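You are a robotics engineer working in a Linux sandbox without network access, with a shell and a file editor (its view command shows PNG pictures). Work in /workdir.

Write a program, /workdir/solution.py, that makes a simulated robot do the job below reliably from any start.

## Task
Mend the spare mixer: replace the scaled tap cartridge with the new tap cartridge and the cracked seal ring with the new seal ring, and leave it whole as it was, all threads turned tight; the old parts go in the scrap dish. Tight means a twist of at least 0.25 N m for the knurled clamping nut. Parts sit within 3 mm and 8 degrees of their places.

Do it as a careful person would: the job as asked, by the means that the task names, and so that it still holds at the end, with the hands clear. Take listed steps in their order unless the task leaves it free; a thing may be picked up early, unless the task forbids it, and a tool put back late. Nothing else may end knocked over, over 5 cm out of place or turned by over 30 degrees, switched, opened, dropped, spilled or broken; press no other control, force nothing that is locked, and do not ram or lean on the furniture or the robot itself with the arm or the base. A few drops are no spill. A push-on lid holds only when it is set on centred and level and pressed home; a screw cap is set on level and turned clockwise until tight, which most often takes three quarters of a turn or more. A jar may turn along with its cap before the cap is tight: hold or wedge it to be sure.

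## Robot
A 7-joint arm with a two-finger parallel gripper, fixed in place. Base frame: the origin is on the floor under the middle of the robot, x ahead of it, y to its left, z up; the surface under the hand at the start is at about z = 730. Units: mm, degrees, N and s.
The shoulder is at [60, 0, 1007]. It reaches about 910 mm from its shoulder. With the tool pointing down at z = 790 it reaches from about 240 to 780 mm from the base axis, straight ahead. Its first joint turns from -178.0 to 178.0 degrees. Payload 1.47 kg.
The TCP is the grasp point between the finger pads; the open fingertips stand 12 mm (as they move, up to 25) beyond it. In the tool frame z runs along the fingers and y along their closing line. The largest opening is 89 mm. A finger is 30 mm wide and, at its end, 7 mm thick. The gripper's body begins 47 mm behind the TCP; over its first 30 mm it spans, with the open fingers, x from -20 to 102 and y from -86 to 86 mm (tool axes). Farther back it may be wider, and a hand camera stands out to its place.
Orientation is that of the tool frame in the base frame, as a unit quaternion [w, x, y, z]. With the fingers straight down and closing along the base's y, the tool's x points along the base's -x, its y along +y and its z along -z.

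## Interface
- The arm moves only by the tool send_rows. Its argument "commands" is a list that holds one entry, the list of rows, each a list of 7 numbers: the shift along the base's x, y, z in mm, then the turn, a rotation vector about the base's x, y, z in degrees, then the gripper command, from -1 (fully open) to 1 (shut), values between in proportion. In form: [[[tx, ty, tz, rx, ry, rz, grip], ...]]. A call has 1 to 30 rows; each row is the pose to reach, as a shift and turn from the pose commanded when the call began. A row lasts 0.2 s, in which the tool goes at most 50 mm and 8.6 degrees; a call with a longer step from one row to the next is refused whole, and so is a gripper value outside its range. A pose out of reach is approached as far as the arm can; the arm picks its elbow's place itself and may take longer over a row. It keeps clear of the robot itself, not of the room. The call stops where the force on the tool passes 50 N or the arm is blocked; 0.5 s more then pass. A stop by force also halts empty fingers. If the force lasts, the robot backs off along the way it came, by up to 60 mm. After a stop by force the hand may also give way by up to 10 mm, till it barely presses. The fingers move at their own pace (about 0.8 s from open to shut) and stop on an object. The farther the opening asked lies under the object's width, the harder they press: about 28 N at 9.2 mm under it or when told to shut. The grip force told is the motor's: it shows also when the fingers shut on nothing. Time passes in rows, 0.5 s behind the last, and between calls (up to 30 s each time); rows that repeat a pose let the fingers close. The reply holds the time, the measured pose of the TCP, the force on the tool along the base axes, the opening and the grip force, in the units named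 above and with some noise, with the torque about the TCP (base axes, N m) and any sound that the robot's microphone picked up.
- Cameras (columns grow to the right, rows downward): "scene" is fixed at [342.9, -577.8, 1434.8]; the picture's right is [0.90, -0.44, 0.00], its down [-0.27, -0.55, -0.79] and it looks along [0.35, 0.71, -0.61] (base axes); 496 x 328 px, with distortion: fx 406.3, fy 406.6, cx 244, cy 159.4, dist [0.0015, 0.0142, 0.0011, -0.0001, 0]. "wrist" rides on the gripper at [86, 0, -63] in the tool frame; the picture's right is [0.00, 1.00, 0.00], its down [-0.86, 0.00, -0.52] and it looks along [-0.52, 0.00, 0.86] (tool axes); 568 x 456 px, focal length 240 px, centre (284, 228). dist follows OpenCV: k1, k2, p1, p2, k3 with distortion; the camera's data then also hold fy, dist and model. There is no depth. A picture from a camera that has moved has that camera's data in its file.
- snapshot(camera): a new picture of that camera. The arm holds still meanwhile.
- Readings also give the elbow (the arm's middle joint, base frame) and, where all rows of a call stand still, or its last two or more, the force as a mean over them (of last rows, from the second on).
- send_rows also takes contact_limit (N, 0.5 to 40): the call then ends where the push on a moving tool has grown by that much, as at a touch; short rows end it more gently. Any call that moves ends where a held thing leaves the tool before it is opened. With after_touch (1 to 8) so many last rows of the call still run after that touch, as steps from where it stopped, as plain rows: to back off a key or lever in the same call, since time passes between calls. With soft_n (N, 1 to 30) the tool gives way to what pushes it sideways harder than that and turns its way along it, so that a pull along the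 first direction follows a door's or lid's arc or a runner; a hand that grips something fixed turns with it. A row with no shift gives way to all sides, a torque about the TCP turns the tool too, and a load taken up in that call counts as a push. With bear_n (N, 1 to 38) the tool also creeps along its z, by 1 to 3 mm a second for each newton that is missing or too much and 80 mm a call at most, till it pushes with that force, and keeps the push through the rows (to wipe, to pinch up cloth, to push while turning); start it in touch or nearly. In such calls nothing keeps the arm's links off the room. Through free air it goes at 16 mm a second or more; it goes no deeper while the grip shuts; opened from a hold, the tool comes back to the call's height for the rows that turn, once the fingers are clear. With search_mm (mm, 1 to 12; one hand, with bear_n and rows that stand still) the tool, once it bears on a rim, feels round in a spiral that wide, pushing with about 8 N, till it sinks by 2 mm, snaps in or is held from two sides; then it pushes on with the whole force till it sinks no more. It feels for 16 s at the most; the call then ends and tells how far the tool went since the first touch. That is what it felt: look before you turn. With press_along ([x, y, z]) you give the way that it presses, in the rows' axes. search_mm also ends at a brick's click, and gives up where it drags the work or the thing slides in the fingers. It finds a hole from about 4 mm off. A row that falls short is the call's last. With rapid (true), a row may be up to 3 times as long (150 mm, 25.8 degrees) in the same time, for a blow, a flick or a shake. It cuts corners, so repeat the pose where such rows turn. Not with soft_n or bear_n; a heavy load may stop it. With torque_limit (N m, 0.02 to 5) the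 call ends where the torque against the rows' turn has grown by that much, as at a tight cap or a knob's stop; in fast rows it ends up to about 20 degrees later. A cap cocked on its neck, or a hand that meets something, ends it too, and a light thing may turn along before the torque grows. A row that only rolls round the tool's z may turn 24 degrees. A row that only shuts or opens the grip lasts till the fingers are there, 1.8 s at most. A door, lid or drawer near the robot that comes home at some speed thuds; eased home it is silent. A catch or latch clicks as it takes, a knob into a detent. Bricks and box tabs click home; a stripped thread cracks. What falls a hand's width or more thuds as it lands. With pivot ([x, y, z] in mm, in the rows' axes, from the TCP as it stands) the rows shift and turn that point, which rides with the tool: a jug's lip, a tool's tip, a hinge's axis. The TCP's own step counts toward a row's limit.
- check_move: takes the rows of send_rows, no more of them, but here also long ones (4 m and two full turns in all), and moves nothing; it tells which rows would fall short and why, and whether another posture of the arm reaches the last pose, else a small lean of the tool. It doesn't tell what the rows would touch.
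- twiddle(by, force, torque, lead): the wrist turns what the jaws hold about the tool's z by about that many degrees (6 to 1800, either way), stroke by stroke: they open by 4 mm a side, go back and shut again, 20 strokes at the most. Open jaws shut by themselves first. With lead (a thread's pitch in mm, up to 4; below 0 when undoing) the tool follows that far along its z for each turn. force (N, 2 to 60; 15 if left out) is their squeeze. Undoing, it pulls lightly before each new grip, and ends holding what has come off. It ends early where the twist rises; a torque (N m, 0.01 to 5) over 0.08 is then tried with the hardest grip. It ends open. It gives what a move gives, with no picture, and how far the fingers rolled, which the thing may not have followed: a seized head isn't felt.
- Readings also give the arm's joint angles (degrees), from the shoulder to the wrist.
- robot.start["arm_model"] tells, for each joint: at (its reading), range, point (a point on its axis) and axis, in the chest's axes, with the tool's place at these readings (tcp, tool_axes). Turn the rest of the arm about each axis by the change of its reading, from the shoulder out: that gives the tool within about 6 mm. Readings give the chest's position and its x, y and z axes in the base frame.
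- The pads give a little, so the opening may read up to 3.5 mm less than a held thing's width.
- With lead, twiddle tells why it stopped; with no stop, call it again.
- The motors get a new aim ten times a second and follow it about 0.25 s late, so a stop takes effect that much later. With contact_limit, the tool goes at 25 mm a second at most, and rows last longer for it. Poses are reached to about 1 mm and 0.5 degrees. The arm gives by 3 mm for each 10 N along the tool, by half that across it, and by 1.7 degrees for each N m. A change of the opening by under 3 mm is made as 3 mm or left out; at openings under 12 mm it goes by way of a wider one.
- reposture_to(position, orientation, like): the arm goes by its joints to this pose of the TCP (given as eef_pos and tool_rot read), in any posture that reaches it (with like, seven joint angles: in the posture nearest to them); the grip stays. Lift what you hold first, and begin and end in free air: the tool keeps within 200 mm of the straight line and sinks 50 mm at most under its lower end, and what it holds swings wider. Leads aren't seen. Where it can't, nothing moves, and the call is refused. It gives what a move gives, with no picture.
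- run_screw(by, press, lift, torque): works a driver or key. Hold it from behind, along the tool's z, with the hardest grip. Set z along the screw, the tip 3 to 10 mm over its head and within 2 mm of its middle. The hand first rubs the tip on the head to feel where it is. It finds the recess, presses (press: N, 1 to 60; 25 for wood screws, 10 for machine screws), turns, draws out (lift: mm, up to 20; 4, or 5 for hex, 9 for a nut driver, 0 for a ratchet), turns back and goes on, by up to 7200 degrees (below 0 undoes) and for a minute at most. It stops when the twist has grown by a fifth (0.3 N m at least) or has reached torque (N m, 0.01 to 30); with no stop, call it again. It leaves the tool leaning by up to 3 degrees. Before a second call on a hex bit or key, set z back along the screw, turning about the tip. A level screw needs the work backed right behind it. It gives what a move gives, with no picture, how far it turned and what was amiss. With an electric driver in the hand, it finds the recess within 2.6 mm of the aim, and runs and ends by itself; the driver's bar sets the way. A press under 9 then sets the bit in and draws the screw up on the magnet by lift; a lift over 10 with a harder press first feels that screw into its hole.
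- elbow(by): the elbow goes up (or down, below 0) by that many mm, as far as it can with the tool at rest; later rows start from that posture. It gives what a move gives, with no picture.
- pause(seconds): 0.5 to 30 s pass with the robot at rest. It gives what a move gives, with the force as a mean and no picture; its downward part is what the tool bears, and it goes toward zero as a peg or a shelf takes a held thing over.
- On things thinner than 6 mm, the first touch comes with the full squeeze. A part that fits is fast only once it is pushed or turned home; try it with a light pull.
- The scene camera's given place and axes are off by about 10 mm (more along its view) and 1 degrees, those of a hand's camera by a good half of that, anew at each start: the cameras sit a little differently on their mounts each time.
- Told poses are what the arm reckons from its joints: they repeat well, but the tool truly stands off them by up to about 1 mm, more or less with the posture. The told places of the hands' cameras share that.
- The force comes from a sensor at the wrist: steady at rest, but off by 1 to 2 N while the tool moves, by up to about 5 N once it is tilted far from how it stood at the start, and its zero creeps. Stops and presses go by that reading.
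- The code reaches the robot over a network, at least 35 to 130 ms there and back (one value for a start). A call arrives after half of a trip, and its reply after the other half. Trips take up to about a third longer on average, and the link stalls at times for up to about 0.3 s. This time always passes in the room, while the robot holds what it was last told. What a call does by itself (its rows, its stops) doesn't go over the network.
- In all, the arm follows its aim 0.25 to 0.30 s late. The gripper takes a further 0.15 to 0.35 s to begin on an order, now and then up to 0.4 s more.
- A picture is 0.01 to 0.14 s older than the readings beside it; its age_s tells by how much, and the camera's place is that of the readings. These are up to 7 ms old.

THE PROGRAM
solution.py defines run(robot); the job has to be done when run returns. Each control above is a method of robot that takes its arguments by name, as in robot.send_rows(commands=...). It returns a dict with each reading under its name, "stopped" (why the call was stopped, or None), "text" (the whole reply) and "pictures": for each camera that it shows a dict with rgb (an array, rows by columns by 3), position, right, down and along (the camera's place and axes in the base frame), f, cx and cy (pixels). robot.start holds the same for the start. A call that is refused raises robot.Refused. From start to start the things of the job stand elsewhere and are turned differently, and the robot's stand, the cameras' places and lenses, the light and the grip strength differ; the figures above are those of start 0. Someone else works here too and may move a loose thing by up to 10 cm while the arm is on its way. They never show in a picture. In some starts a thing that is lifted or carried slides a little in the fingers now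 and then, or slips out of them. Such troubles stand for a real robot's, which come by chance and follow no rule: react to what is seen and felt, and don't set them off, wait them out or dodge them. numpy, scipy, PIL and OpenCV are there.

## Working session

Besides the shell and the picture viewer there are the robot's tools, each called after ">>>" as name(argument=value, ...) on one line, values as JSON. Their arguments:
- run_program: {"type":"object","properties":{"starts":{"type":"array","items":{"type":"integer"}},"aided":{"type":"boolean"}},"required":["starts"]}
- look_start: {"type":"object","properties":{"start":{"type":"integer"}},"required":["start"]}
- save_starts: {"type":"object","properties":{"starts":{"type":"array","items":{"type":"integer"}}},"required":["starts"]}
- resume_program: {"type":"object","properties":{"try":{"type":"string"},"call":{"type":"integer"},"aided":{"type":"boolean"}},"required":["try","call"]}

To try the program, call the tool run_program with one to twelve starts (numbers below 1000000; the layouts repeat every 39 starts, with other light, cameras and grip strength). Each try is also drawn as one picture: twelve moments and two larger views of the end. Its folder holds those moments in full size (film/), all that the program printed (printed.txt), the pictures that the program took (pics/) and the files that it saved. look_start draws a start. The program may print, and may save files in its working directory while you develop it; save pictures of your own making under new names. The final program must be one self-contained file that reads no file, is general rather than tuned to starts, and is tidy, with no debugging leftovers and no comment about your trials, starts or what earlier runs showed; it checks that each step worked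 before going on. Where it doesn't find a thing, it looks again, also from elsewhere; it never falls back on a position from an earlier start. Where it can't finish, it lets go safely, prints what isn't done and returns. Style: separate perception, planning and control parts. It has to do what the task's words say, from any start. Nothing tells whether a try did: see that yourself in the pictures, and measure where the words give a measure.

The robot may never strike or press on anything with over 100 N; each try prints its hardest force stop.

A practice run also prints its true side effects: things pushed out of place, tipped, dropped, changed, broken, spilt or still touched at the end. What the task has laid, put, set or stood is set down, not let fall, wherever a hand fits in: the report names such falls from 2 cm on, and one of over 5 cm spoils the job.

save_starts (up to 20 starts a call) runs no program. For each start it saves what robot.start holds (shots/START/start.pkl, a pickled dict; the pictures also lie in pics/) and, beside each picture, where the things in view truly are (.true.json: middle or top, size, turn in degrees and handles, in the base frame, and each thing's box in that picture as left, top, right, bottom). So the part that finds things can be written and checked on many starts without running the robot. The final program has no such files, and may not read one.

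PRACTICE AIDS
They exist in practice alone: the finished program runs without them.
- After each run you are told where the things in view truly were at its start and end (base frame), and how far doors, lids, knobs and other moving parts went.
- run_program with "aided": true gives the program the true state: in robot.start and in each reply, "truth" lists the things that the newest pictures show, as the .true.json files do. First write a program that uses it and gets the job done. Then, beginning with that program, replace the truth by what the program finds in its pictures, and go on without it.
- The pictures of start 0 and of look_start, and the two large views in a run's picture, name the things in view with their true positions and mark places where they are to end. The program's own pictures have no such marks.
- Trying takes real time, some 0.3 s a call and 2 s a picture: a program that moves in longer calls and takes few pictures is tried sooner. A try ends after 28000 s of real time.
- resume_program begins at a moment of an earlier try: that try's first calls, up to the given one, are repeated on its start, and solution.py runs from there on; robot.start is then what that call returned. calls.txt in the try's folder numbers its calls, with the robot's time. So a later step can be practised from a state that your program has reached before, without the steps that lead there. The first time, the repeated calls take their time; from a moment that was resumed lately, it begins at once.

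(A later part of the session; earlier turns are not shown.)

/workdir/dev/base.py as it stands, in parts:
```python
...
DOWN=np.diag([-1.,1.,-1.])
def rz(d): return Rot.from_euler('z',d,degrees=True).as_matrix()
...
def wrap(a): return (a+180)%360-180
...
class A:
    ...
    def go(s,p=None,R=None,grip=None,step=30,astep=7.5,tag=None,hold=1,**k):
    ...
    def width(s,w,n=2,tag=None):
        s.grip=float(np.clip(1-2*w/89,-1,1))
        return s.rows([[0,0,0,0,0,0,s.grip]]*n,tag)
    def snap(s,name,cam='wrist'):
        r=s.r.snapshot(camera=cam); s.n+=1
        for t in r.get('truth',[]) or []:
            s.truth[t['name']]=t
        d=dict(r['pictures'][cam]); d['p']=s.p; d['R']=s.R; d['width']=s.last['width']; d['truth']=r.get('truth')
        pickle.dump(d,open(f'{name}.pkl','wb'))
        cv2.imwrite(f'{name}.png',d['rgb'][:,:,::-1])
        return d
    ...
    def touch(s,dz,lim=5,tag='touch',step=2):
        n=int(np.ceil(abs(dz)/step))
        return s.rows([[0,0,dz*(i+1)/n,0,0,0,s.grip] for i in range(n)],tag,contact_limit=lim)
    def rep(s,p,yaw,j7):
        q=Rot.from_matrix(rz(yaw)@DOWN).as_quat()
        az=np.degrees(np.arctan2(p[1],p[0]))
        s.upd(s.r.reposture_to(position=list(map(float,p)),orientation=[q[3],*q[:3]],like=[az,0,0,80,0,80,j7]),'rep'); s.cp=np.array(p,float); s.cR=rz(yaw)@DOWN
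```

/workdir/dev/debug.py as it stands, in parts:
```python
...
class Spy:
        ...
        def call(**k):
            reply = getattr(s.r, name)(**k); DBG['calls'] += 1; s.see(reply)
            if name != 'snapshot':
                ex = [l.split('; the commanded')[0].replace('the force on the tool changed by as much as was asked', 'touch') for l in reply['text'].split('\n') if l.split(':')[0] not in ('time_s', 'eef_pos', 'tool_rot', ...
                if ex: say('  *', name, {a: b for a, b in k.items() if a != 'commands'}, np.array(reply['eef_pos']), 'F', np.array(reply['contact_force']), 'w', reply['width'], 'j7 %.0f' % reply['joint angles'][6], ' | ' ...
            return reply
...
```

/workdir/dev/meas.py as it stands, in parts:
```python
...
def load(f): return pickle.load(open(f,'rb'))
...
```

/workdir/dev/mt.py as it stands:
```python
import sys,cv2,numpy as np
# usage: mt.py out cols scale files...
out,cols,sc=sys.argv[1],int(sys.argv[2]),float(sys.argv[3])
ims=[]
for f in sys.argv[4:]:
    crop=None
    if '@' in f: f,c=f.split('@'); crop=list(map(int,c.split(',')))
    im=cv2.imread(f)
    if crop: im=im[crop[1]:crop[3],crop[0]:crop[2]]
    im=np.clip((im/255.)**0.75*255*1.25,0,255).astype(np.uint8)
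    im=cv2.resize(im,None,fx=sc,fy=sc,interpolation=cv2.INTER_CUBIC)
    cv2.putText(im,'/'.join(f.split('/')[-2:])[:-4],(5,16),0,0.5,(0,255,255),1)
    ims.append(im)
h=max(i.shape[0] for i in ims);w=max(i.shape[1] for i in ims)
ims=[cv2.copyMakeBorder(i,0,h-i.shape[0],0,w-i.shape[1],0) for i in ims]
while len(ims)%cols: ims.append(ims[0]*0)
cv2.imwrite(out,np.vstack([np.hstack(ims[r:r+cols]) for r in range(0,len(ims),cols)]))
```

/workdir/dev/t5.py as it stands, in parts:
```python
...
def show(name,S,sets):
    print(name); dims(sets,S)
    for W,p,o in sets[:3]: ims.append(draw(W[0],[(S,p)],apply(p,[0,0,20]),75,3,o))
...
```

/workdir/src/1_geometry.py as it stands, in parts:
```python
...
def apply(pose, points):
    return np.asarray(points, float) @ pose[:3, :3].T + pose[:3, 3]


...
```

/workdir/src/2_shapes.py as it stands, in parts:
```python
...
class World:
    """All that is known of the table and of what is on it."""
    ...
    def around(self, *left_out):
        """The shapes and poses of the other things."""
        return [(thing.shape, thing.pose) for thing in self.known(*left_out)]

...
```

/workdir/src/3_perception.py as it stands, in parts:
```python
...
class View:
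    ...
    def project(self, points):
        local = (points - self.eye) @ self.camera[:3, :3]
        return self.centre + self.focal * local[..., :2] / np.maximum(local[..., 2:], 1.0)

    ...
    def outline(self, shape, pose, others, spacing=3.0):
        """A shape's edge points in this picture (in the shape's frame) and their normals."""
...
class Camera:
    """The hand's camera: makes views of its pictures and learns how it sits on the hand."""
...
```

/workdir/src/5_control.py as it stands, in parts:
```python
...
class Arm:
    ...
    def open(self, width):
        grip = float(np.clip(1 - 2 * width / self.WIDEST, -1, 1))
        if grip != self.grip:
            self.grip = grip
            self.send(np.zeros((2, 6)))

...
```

```bash
cd /workdir; head -150 runs/031_start13/printed.txt | cut -c1-210
```

```text
   0  survey
   5   fit whole mixer [0, 2, 5] score 0.25 [617.6   0.4 816. ] yaw -90 tilt 0
   5   card 0.41 [819.  359.1 730. ] -10 1.5s
  13    locate scrap dish [7, 9, 11, 13] score 0.42 [ 608.6 -198.4  743.7] yaw 59 tilt 0 | err [-0.4  1.6  0. ] truth yaw -122 tilt 0 3.2s
  13    locate new cartridge [7, 9, 11, 13] score 0.33 [521.8 266.7 764. ] yaw 7 tilt 0 | err [-1.2 -1.3 -0. ] truth yaw 6 tilt 0 0.8s
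  13    locate new ring [7, 9, 11, 13] score 0.12 [ 815.8 -202.2  734. ] yaw 3 tilt 0 | err [ 294.8 -299.2   -0. ] truth yaw 177 tilt 0 BADEST 0.8s
  18    locate new ring [15, 18] score 0.53 [521.4  96.7 734. ] yaw -0 tilt 0 | err [ 0.4 -0.3  0. ] truth yaw 177 tilt 0 0.4s
  18  mixer [614.5  58.2 730. ] -89.7 mount [ 81.5   1.5 -61.8]
  18  take_off handle
  18   grasp handle
  20       * elbow {'by': 200} [612.3 118.4 909.6] F [-0.2 -0.1 -0.4] w 64.0 j7 -73 out of reach, approached as far as the arm can: row 1
  23    held w 43.5 [614.7  58.  902.6] lean 0 j7 -51/-54
  24     * send_rows {} [614.3  58.1 914. ] F [-0.1 -0.1 -1.6] w 43.5 j7 -51 heard: pop
  25   put
  27    fit handle [27] score 0.49 [429.5 -35.7 822.8] yaw -151 tilt 0 | err [-1.5  1.3 -0.2] truth yaw -150 tilt 0
  27    hold kept nominal 0.41 [430.5 -36.4 823.2] yaw -150 tilt 0 | err [-0.5  0.6  0.2] truth yaw -150 tilt 0
  30      * send_rows {'contact_limit': 3} [464.5 -17.1 756.8] F [-0.3  0.1 -0.2] w 43.5 j7 -0 stopped in row 11: touch
  33    locate handle [33] score 0.50 [430.3 -36.8 743. ] yaw -150 tilt 0 | err [-0.7  0.2  0. ] truth yaw -150 tilt 0 0.1s
  33  take_off dome cover
  33   grasp dome cover
  37    held w 52.8 [614.2  58.3 861.3] lean 0 j7 9/6
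  38     * send_rows {} [613.9  57.9 873.6] F [-0.4 -0.3 -0.8] w 52.8 j7 9 heard: pop
  39   put
  41    fit dome cover [41] score 0.50 [639.1 233.  830.3] yaw -150 tilt 1 | err [0.1 1.  0.3] truth yaw -60 tilt 0
  41    hold kept nominal 0.47 [638.9 232.8 830.2] yaw -150 tilt 0 | err [-0.1  0.8  0.2] truth yaw -60 tilt 0
  44      * send_rows {'contact_limit': 3} [639.2 233.3 757.3] F [ 0.2 -0.1 -0.1] w 52.8 j7 -0 stopped in row 11: touch
  47    locate dome cover [47] score 0.38 [638.5 233.5 750.5] yaw 0 tilt 0 | err [-1.5  0.5  0.5] truth yaw -60 tilt 0 0.2s
  47  take_off clamping nut
  47   grasp clamping nut
  51    held w 46.5 [614.3  58.2 869. ] lean 0 j7 8/6
  56     * send_rows {'contact_limit': 4} [614.4  58.3 870.2] F [-0.7  0.2  0.6] w 47.2 j7 -127 stopped in row 5: touch
  62     * send_rows {'contact_limit': 4} [614.1  58.7 871.3] F [-0.5  1.  -0.8] w 47.2 j7 -135 stopped in row 5: touch
  68     * send_rows {'contact_limit': 4} [614.2  58.5 872.9] F [-0.2 -0.3 -0.6] w 47.2 j7 -135 stopped in row 6: touch
  76   put
  77       * elbow {'by': 200} [613.9  57.6 933.4] F [-0.1 -0.2 -1.4] w 47.2 j7 -137 out of reach, approached as far as the arm can: row 1
  79    fit clamping nut [79] score 0.43 [414.2 158.3 820.8] yaw -150 tilt 1 | err [-0.8 -0.7 -1.2] truth yaw 149 tilt 0
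  79    hold kept nominal 0.38 [415.  158.9 821.9] yaw -150 tilt 0 | err [ 0.  -0.1 -0.1] truth yaw 149 tilt 0
  82      * send_rows {'contact_limit': 3} [415.3 158.6 758.5] F [-0.2 -0.2  0.1] w 47.2 j7 7 stopped in row 11: touch
  85    locate clamping nut [85] score 0.51 [414.9 158.3 741.5] yaw -151 tilt 0 | err [-0.1  0.3 -0.5] truth yaw 149 tilt 0 0.1s
  85  take_out_old_parts
  85   grasp cracked ring
  89    held w 47.2 [614.7  58.5 856.9] lean 0 j7 17/6
  92     * send_rows {'contact_limit': 2} [622.7  59.1 885.1] F [0.2 0.1 0.3] w 47.2 j7 16 stopped in row 8: touch
  94   find_hooked cracked ring scaled cartridge
  96    fit cracked ring [96] score 0.43 [618.6  58.9 854.1] yaw 21 tilt 32 | err [-0.4 -0.1  0.1] truth yaw -84 tilt 31
  98    fit cracked ring [96, 98] score 0.41 [618.4  59.  853.8] yaw 22 tilt 32 | err [-0.6 -0.  -0.2] truth yaw -84 tilt 31
  98   grasp scaled cartridge
 102    held w 9.2 [614.9  58.6 898.4] lean 1 j7 14/6
 104   put
 105       * elbow {'by': 200} [614.4  58.5 950.2] F [-0.2 -0.2 -0.9] w 9.2 j7 13 out of reach, approached as far as the arm can: row 1
 107    fit scaled cartridge [107] score 0.43 [ 601.  -209.2  843.2] yaw -180 tilt 1 | err [-0.   1.8 -0.8] truth yaw 179 tilt 1
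 107    hold kept nominal 0.41 [ 601.1 -209.6  843.7] yaw 179 tilt 0 | err [ 0.1  1.4 -0.3] truth yaw 179 tilt 1
 107     locate scrap dish [107] score 0.44 [ 608.6 -198.3  743.7] yaw 58 tilt 0 | err [-0.4  1.7  0. ] truth yaw -122 tilt 0 0.1s
 110      * send_rows {'contact_limit': 3} [ 601.6 -211.   810.4] F [ 0.3 -0.2  0.1] w 8.8 j7 73 stopped in row 11: touch
 113    locate scaled cartridge [113] score 0.41 [ 600.7 -210.4  768. ] yaw 179 tilt 0 | err [-0.3  0.6 -0. ] truth yaw 179 tilt 0 0.1s
 113  scrap_old_parts
 113   find_hooked cracked ring scaled cartridge
 115    fit cracked ring [115] score 0.49 [ 601.3 -214.6  766. ] yaw -79 tilt 20 | err [ 0.3 -0.6  2. ] truth yaw -178 tilt 35
 117    fit cracked ring [115, 117] score 0.37 [ 601.2 -214.3  765.8] yaw -82 tilt 35 | err [ 0.2 -0.3  1.8] truth yaw -178 tilt 35
 117   level_ring cracked ring scaled cartridge
 117    grasp cracked ring
 121     held w 48.5 [ 604.2 -224.7  781.6] lean 35 j7 43/38
 125     * send_rows {'contact_limit': 3} [ 601.4 -211.4  796.2] F [0.3 0.  0.3] w 48.5 j7 57 stopped in row 3: touch
 127   find_hooked cracked ring scaled cartridge
 129    fit cracked ring [129] score 0.48 [ 601.9 -214.3  766.3] yaw -79 tilt 19 | err [-0.1 -0.3  2.3] truth yaw -176 tilt 34
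 131    fit cracked ring [129, 131] score 0.37 [ 601.7 -213.6  765.4] yaw -82 tilt 34 | err [-0.3  0.4  1.4] truth yaw -176 tilt 34
 131   level_ring cracked ring scaled cartridge
 131    grasp cracked ring
 134     held w 48.5 [ 605.3 -223.7  781.7] lean 34 j7 40/37
 138     * send_rows {'contact_limit': 3} [ 601.4 -211.5  760.9] F [0.  0.  0.4] w 48.5 j7 53 stopped in row 26: touch
 140   find_hooked cracked ring scaled cartridge
 142    fit cracked ring [142] score 0.42 [ 601.1 -212.8  739.7] yaw -0 tilt 3 | err [0.1 0.2 1.7] truth yaw -175 tilt 0
 144    fit cracked ring [142, 144] score 0.41 [ 600.9 -212.1  737.6] yaw 0 tilt 3 | err [-0.1  0.9 -0.4] truth yaw -175 tilt 0
 144  fit_cartridge
 144   find_rib new cartridge
 146    locate new cartridge [146] score 0.35 [522.1 267.1 764. ] yaw 1 tilt 0 | err [-0.9 -0.9 -0. ] truth yaw 6 tilt 0 0.2s
 146    rib 0.15 at 126.0
 149    locate new cartridge [146, 149] score 0.40 [522.3 267.5 764. ] yaw 6 tilt 0 | err [-0.7 -0.5  0. ] truth yaw 6 tilt 0 0.3s
 149    rib 0.74 at 366.0
 149    rib [522.3 267.4 764. ] yaw 6 tilt 0 | err [-0.7 -0.6  0. ] truth yaw 6 tilt 0
 149   take new cartridge
 149    transfer lean 0 roll -21 to [614.5  58.2 822. ] 0.1s
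 152     locate new cartridge [152] score 0.32 [522.2 267.3 764. ] yaw 6 tilt 0 | err [-0.8 -0.7 -0. ] truth yaw 6 tilt 0 0.2s
 152    grasp new cartridge
 154     held w 34.8 [522.4 268.4 783.3] lean 0 j7 -6/-20
 155   bring_over
 157    fit new cartridge [157] score 0.30 [612.8  58.9 895.6] yaw -89 tilt 1 | err [-2.2  1.9 -2.4] truth yaw -89 tilt 0 BADEST
 157    hold kept nominal 0.26 [613.6  58.  897.5] yaw -90 tilt 0 | err [-1.4  1.  -0.5] truth yaw -89 tilt 0
 157   lower_onto
 159    lowered True [ 0.1  0.4 -0.4]
 161  fit_ring
 161   take new ring
 161    transfer lean 0 roll 71 to [621.8  58.3 860. ] 0.1s
 164     locate new ring [164] score 0.50 [520.9  97.1 734. ] yaw -0 tilt 0 | err [-0.1  0.1 -0. ] truth yaw 177 tilt 0 0.1s
 164    grasp new ring
 167     held w 9.2 [505.6  88.  757. ] lean 0 j7 76/71
 168   bring_over
 170    fit new ring [170] score 0.43 [621.5  57.9 910.9] yaw -90 tilt 0 | err [-0.5 -0.1 -0.1] truth yaw -33 tilt 0
 170    hold kept nominal 0.25 [622.2  57.9 910. ] yaw -90 tilt 0 | err [ 0.2 -0.1 -1. ] truth yaw -33 tilt 0
 170   lower_onto
 172      * send_rows {'contact_limit': 4} [641.2  58.9 889.6] F [-0.5  0.   1.3] w 9.2 j7 -76 stopped in row 3: touch
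 172    lowered True [0.8 0.3 2.6]
 174   find_hooked new ring new cartridge
 176    fit new ring [176] score 0.35 [612.4  60.7 829.9] yaw 0 tilt 8 | err [-23.6  -9.3 -81.1] truth yaw 176 tilt 1 BADEST
 178    fit new ring [176, 178] score 0.33 [614.5  59.1 834. ] yaw 0 tilt 5 | err [ 22.5  -4.9 -77. ] truth yaw -49 tilt 0 BADEST
 178   level_ring new ring new cartridge
 178    grasp new ring
 182     held w 48.8 [618.4  59.4 856.1] lean 5 j7 59/58
 185   lower_onto
 186      * send_rows {'contact_limit': 4} [617.6  61.2 855.8] F [ 0.4 -0.5  0.2] w 48.8 j7 63 stopped in row 3: touch
 186    lowered True [3.1 3.  0.7]
 188  fit_nut
 188   take clamping nut
 188    transfer lean 0 roll -5 to [614.5  58.2 845. ] 0.1s
 192     locate clamping nut [192] score 0.53 [415.1 158.6 741.5] yaw -151 tilt 0 | err [ 0.1  0.6 -0.5] truth yaw 149 tilt 0 0.1s
 192    grasp clamping nut
 194       * send_rows {'contact_limit': 5} [415.4 158.6 774.4] F [-0.1 -0.5  0.4] w 62.5 j7 -3 stopped in row 7: touch
 195     TROUBLE Trouble the fingers did not get hold of the clamping nut at [414.9 158.8 787. ] w 62.5
 195  fit_nut
 195   take clamping nut
 195    transfer lean 0 roll -5 to [614.5  58.2 845. ] 0.1s
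 197     locate clamping nut [197] score 0.53 [415.  158.5 741.5] yaw -151 tilt 0 | err [-0.   0.5 -0.5] truth yaw 149 tilt 0 0.1s
 197    grasp clamping nut
 199       * send_rows {'contact_limit': 5} [415.  158.3 773.6] F [-0.1 -0.2 -0.3] w 62.5 j7 -3 stopped in row 7: touch
 200     TROUBLE Trouble the fingers did not get hold of the clamping nut at [414.4 158.1 786.4] w 62.5
 200  fit_nut
 200   take clamping nut
 200    transfer lean 0 roll -5 to [614.5  58.2 845. ] 0.1s
 202     locate clamping nut [202] score 0.51 [416.  157.9 741.5] yaw -151 tilt 0 | err [ 0.  -0.1 -0.5] truth yaw 149 tilt 0 0.1s
 202    grasp clamping nut
 204       * send_rows {'contact_limit': 5} [416.4 158.6 770.2] F [-0.3 -0.1  0.9] w 62.5 j7 -3 stopped in row 9: touch
 205     TROUBLE Trouble the fingers did not get hold of the clamping nut at [415.5 157.9 786.8] w 62.5
 205  fit_nut
 205   take clamping nut
 205    transfer lean 0 roll -5 to [614.5  58.2 845. ] 0.1s
 207     locate clamping nut [207] score 0.53 [415.8 157.8 741.5] yaw -151 tilt 0 | err [-0.2 -0.2 -0.5] truth yaw 149 tilt 0 0.1s
 207    grasp clamping nut
 210     held w 47.2 [417.8 157.3 761.7] lean 1 j7 -3/-7
 211   bring_over
 213    fit clamping nut [213] score 0.38 [615.2  58.2 916.7] yaw -179 tilt 0 | err [-0.8  0.2 -1.3] truth yaw 120 tilt 1
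 213    hold kept nominal 0.23 [614.4  58.1 916.9] yaw -179 tilt 0 | err [-1.6  0.1 -1.1] truth yaw 120 tilt 1
 213   lower_onto
 215      * send_rows {'contact_limit': 4} [616.6  58.1 891.4] F [ 0.  -0.1  0. ] w 47.2 j7 6 stopped in row 3: touch
 216      * send_rows {'bear_n': 6, 'search_mm': 3, 'press_along': [0, 0, -1]} [615.7  58.3 877.8] F [-0.6 -0.4  0.8] w 47.2 j7 6 the tool went since the first touch: [-1.0, 0.1, -13.4] | stopped in row 3: it s
 217      * send_rows {'contact_limit': 4} [615.7  58.2 877.8] F [-0.5 -0.4  0.5] w 47.2 j7 6 stopped in row 3: touch
 217    lowered True [-0.3  0.1  1.1]
 219   grasp clamping nut
 224    TROUBLE Trouble the fingers did not get hold of the clamping nut at [614.6  57.9 901.7] w 63.5
 224  fit_nut
 224   grasp clamping nut
```

```bash
cd /workdir; sed -n 150,190p runs/031_start13/printed.txt | cut -c1-210; echo; grep -n -E "TROUBLE|BADEST|score 0\.[012]|lowered|bear_n|torque" runs/031_start1/printed.txt | cut -c1-200 | head -30; ls runs/031_start13/pics | tr '\n' ' ' | cut -c1-900; python3 dev/mt.py tmp/m.png 3 0.9 runs/031_start13/pics/{170,176,178,192,213}_wrist.png runs/031_start13/pics/007_wrist.png
```

```text
 224   grasp clamping nut
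 226    held w 47.2 [614.9  58.3 872.6] lean 0 j7 7/6
 246     * send_rows {'torque_limit': 0.3} [615.   57.9 867.8] F [ 0.8 -0.3 -0.1] w 47.2 j7 -109 stopped in row 3: the torque grew by the amount asked
 250     * send_rows {'torque_limit': 0.45} [614.4  58.8 867.8] F [0.3 0.1 0.3] w 47.2 j7 -108 stopped in row 3: the torque grew by the amount asked
 252  press_on dome cover
 252   take dome cover
 252    transfer lean 0 roll 7 to [614.5  58.2 834. ] 0.1s
 255     locate dome cover [255] score 0.29 [642.3 237.6 750.5] yaw -0 tilt 0 | err [2.3 4.6 0.5] truth yaw -60 tilt 0 BADEST 0.3s
 255    grasp dome cover
 258     held w 53.5 [643.3 237.6 760.9] lean 0 j7 10/7
 259   bring_over
 261    fit dome cover [261] score 0.47 [611.7  58.1 926.8] yaw -179 tilt 2 | err [0.7 0.1 0.8] truth yaw -74 tilt 0
 261    hold SLID nominal 0.05 [614.1  58.2 926.2] yaw -179 tilt 0 | err [3.1 0.2 0.2] truth yaw -74 tilt 0 BADEST
 262   lower_onto
 264      * send_rows {'contact_limit': 4} [617.8  58.4 866.7] F [0.  0.  0.7] w 53.5 j7 6 stopped in row 21: touch
 264    lowered True [ 0.2 -0.   2.3]
 265     * send_rows {'contact_limit': 20} [618.4  58.2 864.7] F [ 0.7 -0.5  0.1] w 53.5 j7 6 heard: snap | stopped in row 14: touch
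 267  press_on handle
 267   take handle
 267    transfer lean 0 roll -2 to [614.5  58.2 876. ] 0.0s
 270     locate handle [270] score 0.50 [430.4 -36.6 743. ] yaw -150 tilt 0 | err [-0.6  0.4  0. ] truth yaw -150 tilt 0 0.1s
 270    grasp handle
 273     held w 43.5 [464.7 -17.2 756.8] lean 0 j7 -4/-2
 274   bring_over
 276    fit handle [276] score 0.49 [614.7  18.9 918.4] yaw -90 tilt 1 | err [-1.3 -0.1 -0.6] truth yaw -89 tilt 0
 276    hold kept nominal 0.47 [615.1  19.2 918.9] yaw -90 tilt 0 | err [-0.9  0.2 -0.1] truth yaw -89 tilt 0
 276   lower_onto
 277      * send_rows {'contact_limit': 4} [614.6  58.2 903.8] F [ 0.5 -0.1  0.1] w 43.5 j7 -54 stopped in row 23: touch
 277    lowered True [ 0.  -0.2  1. ]
 278     * send_rows {'contact_limit': 20} [615.   58.  903.7] F [-1.6 -0.4  1. ] w 43.5 j7 -54 stopped in row 14: touch
 279   TROUBLE Trouble the handle does not snap on at [615.3  58.2 903.3] w 43.5
 279  press_on handle
 279   bring_over
 281    fit handle [281] score 0.49 [615.2  18.1 918.5] yaw -89 tilt 0 | err [-0.8 -0.9 -0.5] truth yaw -88 tilt 0
 281    hold kept nominal 0.35 [615.2  18.5 918.4] yaw -89 tilt 0 | err [-0.8 -0.5 -0.6] truth yaw -88 tilt 0
 281   lower_onto
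 282      * send_rows {'contact_limit': 4} [615.   58.2 903.4] F [ 0.3  0.  -0.4] w 43.5 j7 -55 stopped in row 23: touch
 282    lowered True [ 0.4 -0.2  0.6]
 283     * send_rows {'contact_limit': 20} [615.1  58.2 903.3] F [-1.3 -0.6  1.4] w 43.5 j7 -55 stopped in row 14: touch
 284   TROUBLE Trouble the handle does not snap on at [615.6  58.3 901.8] w 43.5
 284  press_on handle

2:   5   fit whole mixer [0, 2, 5] score 0.18 [612.  -43.3 816. ] yaw -90 tilt 0
6:  16    locate new cartridge [9, 12, 14, 16] score 0.27 [714.3 235.  764. ] yaw 6 tilt 0 | err [ 0.3 -4.  -0. ] truth yaw -175 tilt 0 BADEST 0.7s
59: 121    fit cracked ring [121] score 0.46 [ 642.7 -213.6  766.9] yaw -79 tilt 21 | err [-0.3 -2.6  2.9] truth yaw 174 tilt 35 BADEST
60: 123    fit cracked ring [121, 123] score 0.31 [ 642.9 -212.9  766.4] yaw -97 tilt 32 | err [-0.1 -1.9  2.4] truth yaw 174 tilt 35 BADEST
62: 123    TROUBLE Trouble the hand can't get at the cracked ring at [ 642.4 -209.6  845. ] w 26.1
65: 125    fit cracked ring [125] score 0.46 [ 642.2 -213.7  767.5] yaw -79 tilt 21 | err [-0.8 -2.7  3.5] truth yaw 174 tilt 35 BADEST
66: 127    fit cracked ring [125, 127] score 0.31 [ 642.1 -213.   766.8] yaw -82 tilt 34 | err [-0.9 -2.   2.8] truth yaw 174 tilt 35 BADEST
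68: 127    TROUBLE Trouble the hand can't get at the cracked ring at [ 642.4 -209.9  845.5] w 26.1
71: 129    fit cracked ring [129] score 0.46 [ 642.  -213.8  767.2] yaw -102 tilt 20 | err [-1.  -2.8  3.2] truth yaw 174 tilt 35 BADEST
78: 143    fit cracked ring [143] score 0.39 [ 642.2 -210.8  740.7] yaw 0 tilt 5 | err [-0.8 -1.8  2.7] truth yaw 172 tilt 0 BADEST
82: 147    locate new cartridge [147] score 0.37 [714.8 235.9 764. ] yaw -2 tilt 0 | err [ 0.8 -3.1 -0. ] truth yaw -175 tilt 0 BADEST 0.3s
95: 158    lowered True [ 0.6  0.2 -0. ]
107: 171    lowered True [0.3 0.1 2.5]
116: 187      * send_rows {'bear_n': 5, 'search_mm': 2.5, 'press_along': [0, 0, -1]} [615.    5.7 855.3] F [-0.5  1.3  4.8] w 47.6 j7 98 the tool went since the first touch: [0.6, -1.2, -0.9]
118: 188    lowered True [ 0.5 -1.4  0.2]
130: 202    lowered True [ 0.2 -0.3  0.3]
133: 226     * send_rows {'torque_limit': 0.3} [614.6   7.3 868.4] F [ 0.5  1.2 -0.3] w 46.4 j7 -106 stopped in row 3: the torque grew by the amount asked
134: 230     * send_rows {'torque_limit': 0.45} [614.5   7.4 868.2] F [ 2.7  1.2 -0.2] w 46.4 j7 -103 stopped in row 4: the torque grew by the amount asked
146: 243    lowered True [ 0.6 -0.   1.1]
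159: 256    lowered True [0.3 0.  1.2]
161: 258   TROUBLE Trouble the handle does not snap on at [615.2   6.8 903.7] w 43.7
168: 261    lowered True [0.5 0.  0.9]
170: 263   TROUBLE Trouble the handle does not snap on at [615.1   6.8 903.5] w 43.7
177: 266    lowered True [ 0.6 -0.1  0.6]
179: 268   TROUBLE Trouble the handle does not snap on at [615.1   7.  901.8] w 43.3
186: 272    lowered True [0.7 0.  1.5]
188: 274   TROUBLE Trouble the handle does not snap on at [615.2   7.1 901.8] w 43.3
195: 277    lowered True [0.9 0.1 1.2]
000_scene.json 000_scene.png 000_wrist.json 000_wrist.png 002_wrist.json 002_wrist.png 006_wrist.json 006_wrist.png 009_wrist.json 009_wrist.png 011_wrist.json 011_wrist.png 014_wrist.json 014_wrist.png 017_wrist.json 017_wrist.png 020_wrist.json 020_wrist.png 024_wrist.json 024_wrist.png 036_wrist.json 036_wrist.png 043_wrist.json 043_wrist.png 054_wrist.json 054_wrist.png 062_wrist.json 062_wrist.png 102_wrist.json 102_wrist.png 109_wrist.json 109_wrist.png 122_wrist.json 122_wrist.png 124_wrist.json 124_wrist.png 135_wrist.json 135_wrist.png 142_wrist.json 142_wrist.png 144_wrist.json 144_wrist.png 146_wrist.json 146_wrist.png 159_wrist.json 159_wrist.png 162_wrist.json 162_wrist.png 174_wrist.json 174_wrist.png 176_wrist.json 176_wrist.png 179_wrist.json 179_wrist.png 182_wrist.json 182_wrist.png 185_wrist.json 185_wrist.png 191_wrist.json 191_wrist.png 199_wrist.json 199_wrist.png 2[ WARN:0@0.012] global loadsave.cpp:275 findDecoder imread_('runs/031_start13/pics/170_wrist.png'): can't open/read file: check file path/integrity
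Traceback (most recent call last):
  File "/workdir/dev/mt.py", line 10, in <module>
    im=np.clip((im/255.)**0.75*255*1.25,0,255).astype(np.uint8)
                ~~^~~~~
TypeError: unsupported operand type(s) for /: 'NoneType' and 'float'
```

View /workdir/tmp/m.png

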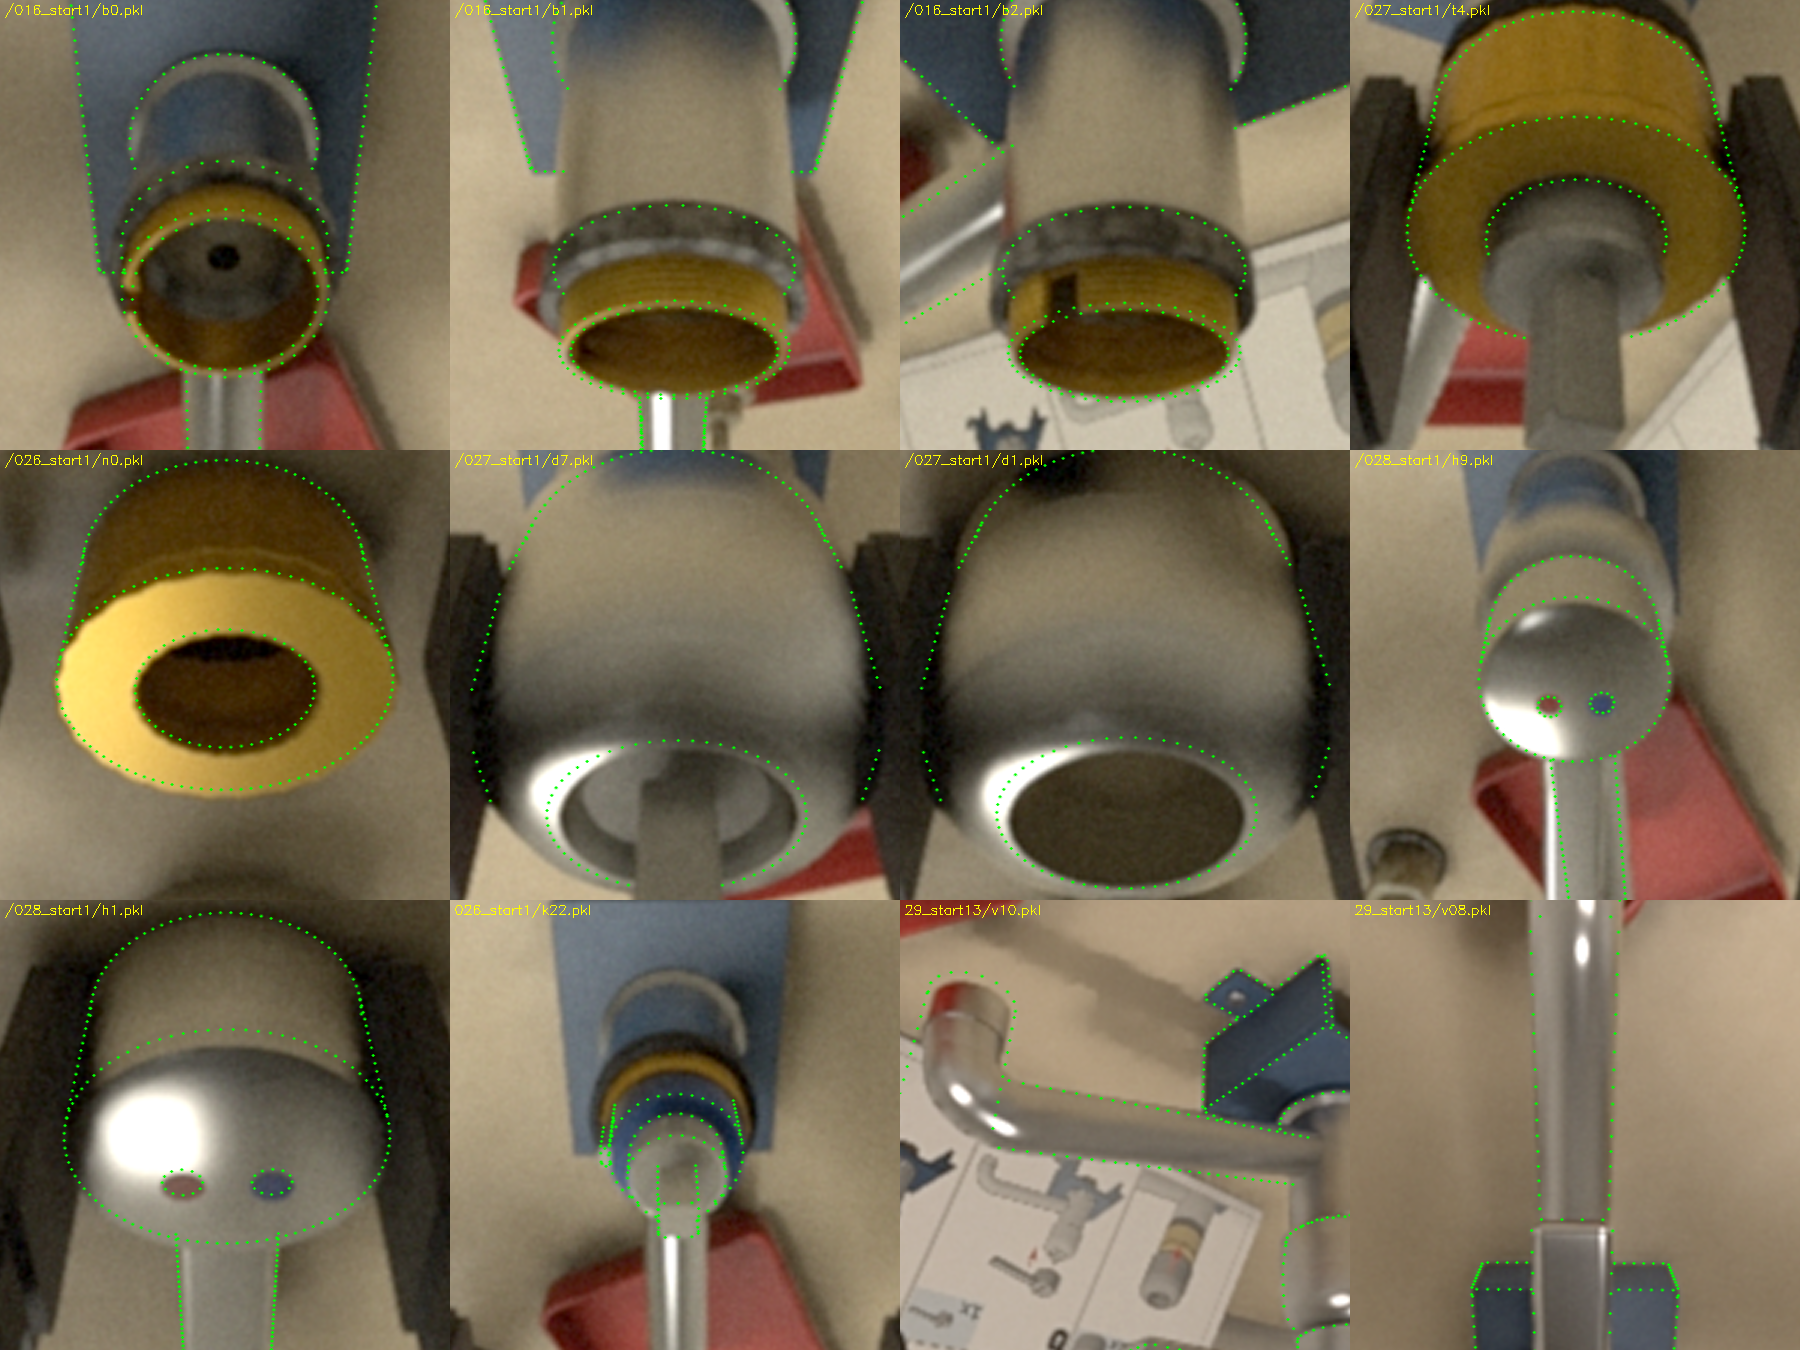

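```bash
cd /workdir; cp dev/lib.py dev/oldlib.py; cat > dev/lib.py <<'E'
import glob,pickle,os,sys,json,time
import numpy as np,cv2
np.set_printoptions(precision=2,suppress=True,linewidth=200)
for _f in sorted(glob.glob('/workdir/src/[0-7]_*.py')): exec(compile(open(_f).read(),_f,'exec'))
class Log:
    def __init__(s,run):
        s.dir=glob.glob(f'/workdir/runs/{run}*')[0]; L=pickle.load(open(s.dir+'/log.pkl','rb'))
        P=sorted(glob.glob(s.dir+'/pics/*_wrist.png'),key=lambda p:int(os.path.basename(p).split('_')[0]))
        s.E={}
        for e,p in zip(L,P): e['png']=p; s.E[e['call']]=e
        s.final=L[-1]['mount']
    def world(s,c):
        w=World(); e=s.E[c]; w.rim=e['rim']
        for t in w.things: t.pose=e['poses'][t.name]
        return w
    def view(s,c,w=None,mount=None):
        e=s.E[c]; d=json.load(open(e['png'][:-3]+'json')); d['rgb']=cv2.imread(e['png'])[:,:,::-1]
        cam=Camera.__new__(Camera); cam.mount=s.final if mount is None else mount; cam.table_colour=e['table']
        w=w or s.world(c); by={t.name:t for t in w.things}
        v=cam.view(d,e['tool'],e['opening'],[(by[n],h) for n,h in e['load']]); v.rgb=d['rgb']; v.name=f"{os.path.basename(s.dir)}:{c}"; v.tool=e['tool']; v.truth=e['truth']; v.index=c
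        v.load=[(by[n],h) for n,h in e['load']]
        return v
def bright(rgb):
    im=rgb.astype(np.float32); im=im/np.percentile(im,97)
    return np.clip(im**0.7*235,0,255).astype(np.uint8)[:,:,::-1]
def draw(v,items,centre=None,half=80,k=3,others=()):
    if centre is None: x0=y0=0; size=(int(568*k),int(456*k))
    else: x0,y0=np.round(v.project(np.array(centre,float))).astype(int)-half; size=(int(2*half*k),)*2
    im=cv2.warpAffine(bright(v.rgb),np.array([[k,0,-x0*k],[0,k,-y0*k]],float),size,flags=cv2.INTER_CUBIC)
    for i,(sh,po) in enumerate(items):
        P,N=v.outline(sh,po,[it for j,it in enumerate(items) if j!=i]+list(others),4)
        for u in v.project(apply(po,P)):
            cv2.circle(im,tuple(np.round((u-[x0,y0])*k*16).astype(int)),int(8+2*k),(0,255,0),-1,cv2.LINE_AA,4)
    cv2.putText(im,v.name,(4,14),0,0.45,(0,255,255),1)
    return im
def sheet(ims,cols,out='/workdir/tmp/m.png'):
    ims=list(ims); h=max(i.shape[0] for i in ims); w=max(i.shape[1] for i in ims)
    ims=[cv2.copyMakeBorder(i,0,h-i.shape[0],0,w-i.shape[1],0) for i in ims]
    while len(ims)%cols: ims.append(ims[0]*0)
    cv2.imwrite(out,np.vstack([np.hstack(ims[r:r+cols]) for r in range(0,len(ims),cols)]))
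E
cat > dev/show.py <<'E'
# show.py cols k run:call[,call..][:half] ...   overlay of the beliefs held at the next picture
exec(open('/workdir/dev/lib.py').read())
cols,k=int(sys.argv[1]),float(sys.argv[2]); ims=[]
for a in sys.argv[3:]:
    run,calls,*h=a.split(':'); L=Log(run)
    for c in map(int,calls.split(',')):
        w=L.world(c); v=L.view(c,w)
        items=[] if os.environ.get('BARE') else w.around()+[(t.shape,v.tool@hh) for t,hh in v.load]
        if h: ims.append(draw(v,items,apply(v.tool,(0,0,float(h[1]) if len(h)>1 else 40)),int(h[0]),k))
        else: ims.append(draw(v,items,None,0,k))
sheet(ims,cols)
E
python3 dev/show.py 3 0.85 031_start13:7,170,176,178,192,255
```

```text
(no output)
```

View /workdir/tmp/m.png

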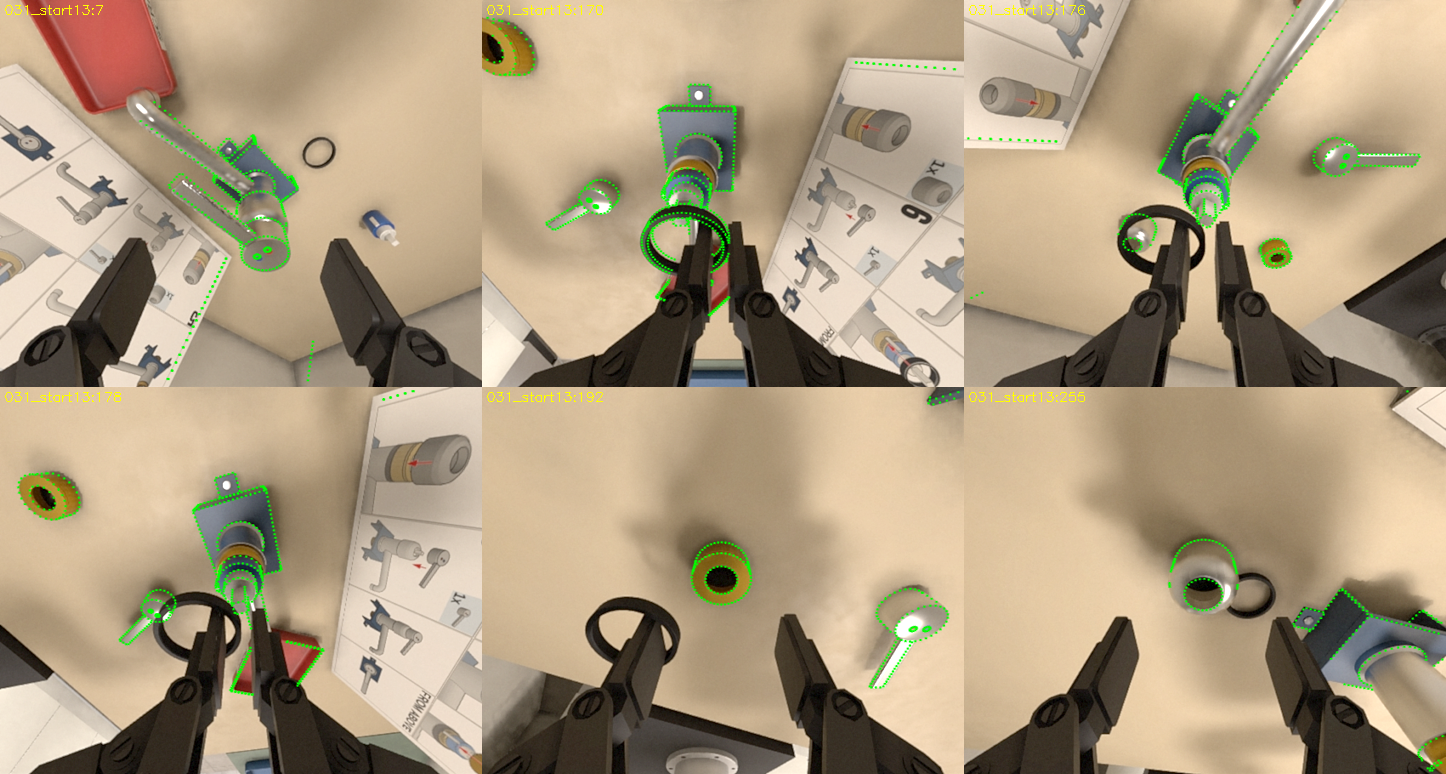

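```bash
cd /workdir; cat > dev/e23.py <<'E'
def run(robot):
    a=A(robot); a.snap('z','scene'); T=a.truth
    x,y=T['new seal ring']['centre'][:2]
    a.rep([x,y,900],-180,0)
    def ring():
        a.r.snapshot(camera='wrist') if 0 else None
        r=a.r.snapshot(camera='wrist')
        for t in r.get('truth',[]): a.truth[t['name']]=t
        return a.truth['new seal ring']
    mode={1:0,13:7,24:5}
    ask=mode[{506:1,521:13}.get(int(x),24)]
    for i in range(14):
        t=ring(); x,y=t['centre'][:2]
        yaw=t['yaw']+180+i*2.5; yaw=-180+wrap(4*(yaw+180))/4
        R=rz(yaw)@DOWN; p=np.array([x,y,757.3])+18.6*R[:,1]
        a.width(24); a.go(p+[0,0,25],R); a.go(p,step=10); a.width(ask,3); w,g=a.w,a.last['gripper_force']
        a.go(p+[0,0,20],step=10); t1=ring()
        a.go(p+[0,0,0.5],step=5); a.width(14); a.go(p+[0,0,25],step=8); t2=ring()
        print(i,'ask',ask,'rel %.1f'%wrap(yaw-t['yaw']),'w',w,'g',g,'up',t1['centre'][2],t1['tilt'],'after',t2['centre'][2],'STUCK' if t2['centre'][2]>740 else '')
        if t2['centre'][2]>740:
            a.go(p+[0,0,3],step=5); a.touch(-5,2,step=0.5,tag=None); z=a.p[2]; a.go(p+[0,0,25],step=8); t2=ring(); print('   after press',z,t2['centre'][2])
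        if t2['centre'][2]>740:
            a.go(p+[0,0,-1.5],step=3); a.go(a.cp+R[:,0]*8,step=2); a.go(p+[0,0,25],step=8); t2=ring(); print('   after drag',t2['centre'][2])
E
cat dev/base.py dev/e23.py > solution.py
```

```text
(no output)
```

>>> run_program(starts=[1,13,24], aided=true)

```text
start 1: the program ran to its end; ended at 185 s after 172 calls; force stops 0; side effects: seal ring is still touched; picture: runs/032_start1/film.png
truly, at the start (base frame, mm): new tap cartridge middle [714.0, 239.0, 764.0], turned -175.0 degrees; new seal ring middle [506.0, 96.0, 734.0], turned 70.0 degrees; dome cover middle [615.0, 8.0, 854.0], turned -90.0 degrees; tap handle middle [615.0, -31.0, 889.0], turned -90.0 degrees; scrap dish top [632.0, -182.0, 734.0], turned -67.0 degrees
truly, at the end (base frame, mm): new tap cartridge middle [714.0, 239.0, 764.0], turned -175.0 degrees; new seal ring middle [515.0, 110.0, 760.0], turned 62.0 degrees; dome cover middle [615.0, 8.0, 854.0], turned -90.0 degrees; tap handle middle [615.0, -31.0, 889.0], turned -90.0 degrees; scrap dish top [632.0, -182.0, 734.0], turned -67.0 degrees; scrap dish middle [632.0, -182.0, 744.0], turned -67.0 degrees; tap leaflet middle [862.0, -129.0, 863.0], turned -88.0 degrees
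[2 rep] p=[505.8  96.8 900. ] y=180.0 F=[ 0.1  0.1 -0.1] Tz=0.0 w=88.9 g=0 j7=12 
0 ask 0 rel 90.0 w 9.4 g 27.7 up 755.0 1 after 734.0 
1 ask 0 rel 92.5 w 9.8 g 28.0 up 755.0 1 after 734.0 
2 ask 0 rel 95.0 w 9.8 g 28.3 up 756.0 1 after 734.0 
3 ask 0 rel 97.5 w 9.8 g 27.8 up 754.0 1 after 734.0 
4 ask 0 rel 100.0 w 9.4 g 27.7 up 755.0 0 after 760.0 STUCK
   after press 756.5 760.0
   after drag 734.0
5 ask 0 rel 102.5 w 9.4 g 27.5 up 756.0 0 after 734.0 
6 ask 0 rel 105.0 w 9.8 g 28.0 up 755.0 1 after 734.0 
7 ask 0 rel 107.5 w 9.8 g 28.5 up 755.0 0 after 734.0 
8 ask 0 rel 110.0 w 9.8 g 28.4 up 755.0 1 after 734.0 
9 ask 0 rel 112.5 w 9.4 g 28.1 up 755.0 0 after 734.0 
10 ask 0 rel 115.0 w 9.8 g 28.0 up 755.0 0 after 734.0 
11 ask 0 rel 117.5 w 9.8 g 28.1 up 755.0 0 after 734.0 
12 ask 0 rel 120.0 w 9.8 g 28.0 up 755.0 1 after 734.0 
13 ask 0 rel 122.5 w 9.4 g 27.3 up 755.0 1 after 759.0 STUCK
   after press 757.0 759.0
   after drag 760.0

start 13: the program ran to its end; ended at 289 s after 236 calls; force stops 3, the hardest at 61 N; side effects: seal ring is still touched; picture: runs/032_start13/film.png
truly, at the start (base frame, mm): new tap cartridge middle [523.0, 268.0, 764.0], turned 6.0 degrees; new seal ring middle [521.0, 97.0, 734.0], turned 177.0 degrees; dome cover middle [615.0, 58.0, 854.0], turned -90.0 degrees; tap handle middle [615.0, 19.0, 889.0], turned -90.0 degrees; scrap dish top [609.0, -200.0, 734.0], turned -122.0 degrees
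truly, at the end (base frame, mm): new tap cartridge middle [523.0, 268.0, 764.0], turned 6.0 degrees; new seal ring middle [532.0, 177.0, 762.0], turned -166.0 degrees; tap handle middle [609.0, 19.0, 890.0], turned -98.0 degrees; scrap dish middle [609.0, -200.0, 744.0], turned -122.0 degrees; tap leaflet middle [841.0, -66.0, 863.0], turned -98.0 degrees
fter the stop); the commanded pose is now the measured one , -230.0]
chest position: [0.5, 0.1, 1006.9]
chest axes: [[1.0, 0.0, -0.0004], [0.0, 1.0, 0.0], [0.0004, 0.0, 1.0]]
stops so far: 2, the hardest at 61 N
stopped in row 7: the force on the tool passed its limit at 61 N (the readings are from after the stop); the commanded pose is now the measured one
!! stopped in row 6: the arm was blocked (hand on something outside); the commanded pose is now the measured one  allow a turn about the tool's z of: [210.0, -230.0]
chest position: [-0.1, -0.1, 1007.1]
chest axes: [[1.0, 0.0, 0.0], [0.0, 1.0, 0.0], [0.0, 0.0, 1.0]]
stops so far: 3, the hardest at 61 N
stopped in row 6: the arm was blocked (hand on something outside); the commanded pose is now the measured one
!! stopped in row 12: the force on the tool passed its limit at 54 N (the readings are from after the stop); the commanded pose is now the measured one 240.0]
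chest position: [-0.2, -0.1, 1007.1]
chest axes: [[1.0, 0.0, 0.0001], [0.0, 1.0, 0.0], [-0.0001, 0.0, 1.0]]
stops so far: 4, the hardest at 61 N
stopped in row 12: the force on the tool passed its limit at 54 N (the readings are from after the stop); the commanded pose is now the measured one
0 ask 7 rel 0.0 w 7.5 g 0.1 up 734.0 0 after 734.0 
1 ask 7 rel 2.5 w 7.2 g 0.0 up 734.0 0 after 734.0 
2 ask 7 rel 5.0 w 7.2 g 0.4 up 734.0 0 after 734.0 
3 ask 7 rel 7.5 w 9.5 g 17.3 up 753.0 2 after 734.0 
4 ask 7 rel 10.0 w 9.2 g 7.5 up 755.0 1 after 760.0 STUCK
   after press 756.3 760.0
   after drag 734.0
5 ask 7 rel 12.5 w 9.2 g 18.0 up 755.0 0 after 760.0 STUCK
   after press 756.2 760.0
   after drag 760.0
6 ask 7 rel 15.0 w 9.2 g 18.7 up 755.0 0 after 760.0 STUCK
   after press 756.1 760.0
   after drag 760.0
7 ask 7 rel 17.5 w 9.2 g 18.4 up 755.0 0 after 760.0 STUCK
   after press 756.3 760.0
   after drag 760.0
8 ask 7 rel 20.0 w 9.2 g 18.7 up 755.0 0 after 760.0 STUCK
   after press 756.2 760.0
   after drag 760.0
9 ask 7 rel 22.5 w 9.2 g 19.1 up 756.0 0 after 760.0 STUCK
   after press 756.1 760.0
   after drag 760.0
10 ask 7 rel -65.0 w 9.2 g 19.0 up 756.0 3 after 758.0 STUCK
   after press 772.1 761.0
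   after drag 762.0
11 ask 7 rel 27.5 w 9.5 g 16.9 up 757.0 6 after 762.0 STUCK
   after press 756.9 762.0
   after drag 762.0
12 ask 7 rel 30.0 w 9.5 g 17.1 up 757.0 6 after 762.0 STUCK
   after press 756.8 762.0
   after drag 762.0
13 ask 7 rel 32.5 w 9.2 g 18.3 up 757.0 6 after 762.0 STUCK
   after press 757.0 762.0
   after drag 762.0

start 24: the program ran to its end; ended at 182 s after 156 calls; force stops 0; side effects: none; picture: runs/032_start24/film.png
truly, at the start (base frame, mm): new tap cartridge middle [459.0, 102.0, 764.0], turned 127.0 degrees; new seal ring middle [555.0, 231.0, 734.0], turned 136.0 degrees; dome cover middle [615.0, 8.0, 854.0], turned -90.0 degrees; tap handle middle [615.0, -31.0, 889.0], turned -90.0 degrees; scrap dish top [616.0, -257.0, 734.0], turned -78.0 degrees
truly, at the end (base frame, mm): new tap cartridge middle [459.0, 102.0, 764.0], turned 127.0 degrees; new seal ring middle [555.0, 231.0, 734.0], turned 123.0 degrees; dome cover middle [615.0, 8.0, 854.0], turned -90.0 degrees; tap handle middle [615.0, -31.0, 889.0], turned -90.0 degrees; scrap dish top [616.0, -257.0, 734.0], turned -78.0 degrees; tap leaflet middle [804.0, 76.0, 863.0], turned -100.0 degrees
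[2 rep] p=[555.2 230.7 900.1] y=179.9 F=[0.3 0.  0.1] Tz=0.0 w=88.8 g=0 j7=23 
0 ask 5 rel 0.0 w 9.2 g 18.0 up 755.0 0 after 734.0 
1 ask 5 rel 2.5 w 9.2 g 18.9 up 755.0 0 after 734.0 
2 ask 5 rel 5.0 w 9.7 g 16.4 up 755.0 1 after 734.0 
3 ask 5 rel 7.5 w 9.2 g 13.2 up 755.0 0 after 734.0 
4 ask 5 rel 10.0 w 9.2 g 13.4 up 754.0 0 after 734.0 
5 ask 5 rel 12.5 w 9.7 g 19.0 up 754.0 0 after 734.0 
6 ask 5 rel 15.0 w 9.7 g 18.2 up 755.0 1 after 734.0 
7 ask 5 rel 17.5 w 9.7 g 17.5 up 755.0 0 after 734.0 
8 ask 5 rel 20.0 w 9.7 g 14.5 up 754.0 1 after 734.0 
9 ask 5 rel 22.5 w 9.2 g 19.1 up 754.0 0 after 734.0 
10 ask 5 rel 25.0 w 9.7 g 17.4 up 754.0 0 after 734.0 
11 ask 5 rel 27.5 w 9.7 g 19.3 up 754.0 1 after 734.0 
12 ask 5 rel 30.0 w 9.7 g 19.0 up 754.0 0 after 734.0 
13 ask 5 rel 32.5 w 9.2 g 18.5 up 755.0 0 after 734.0
```

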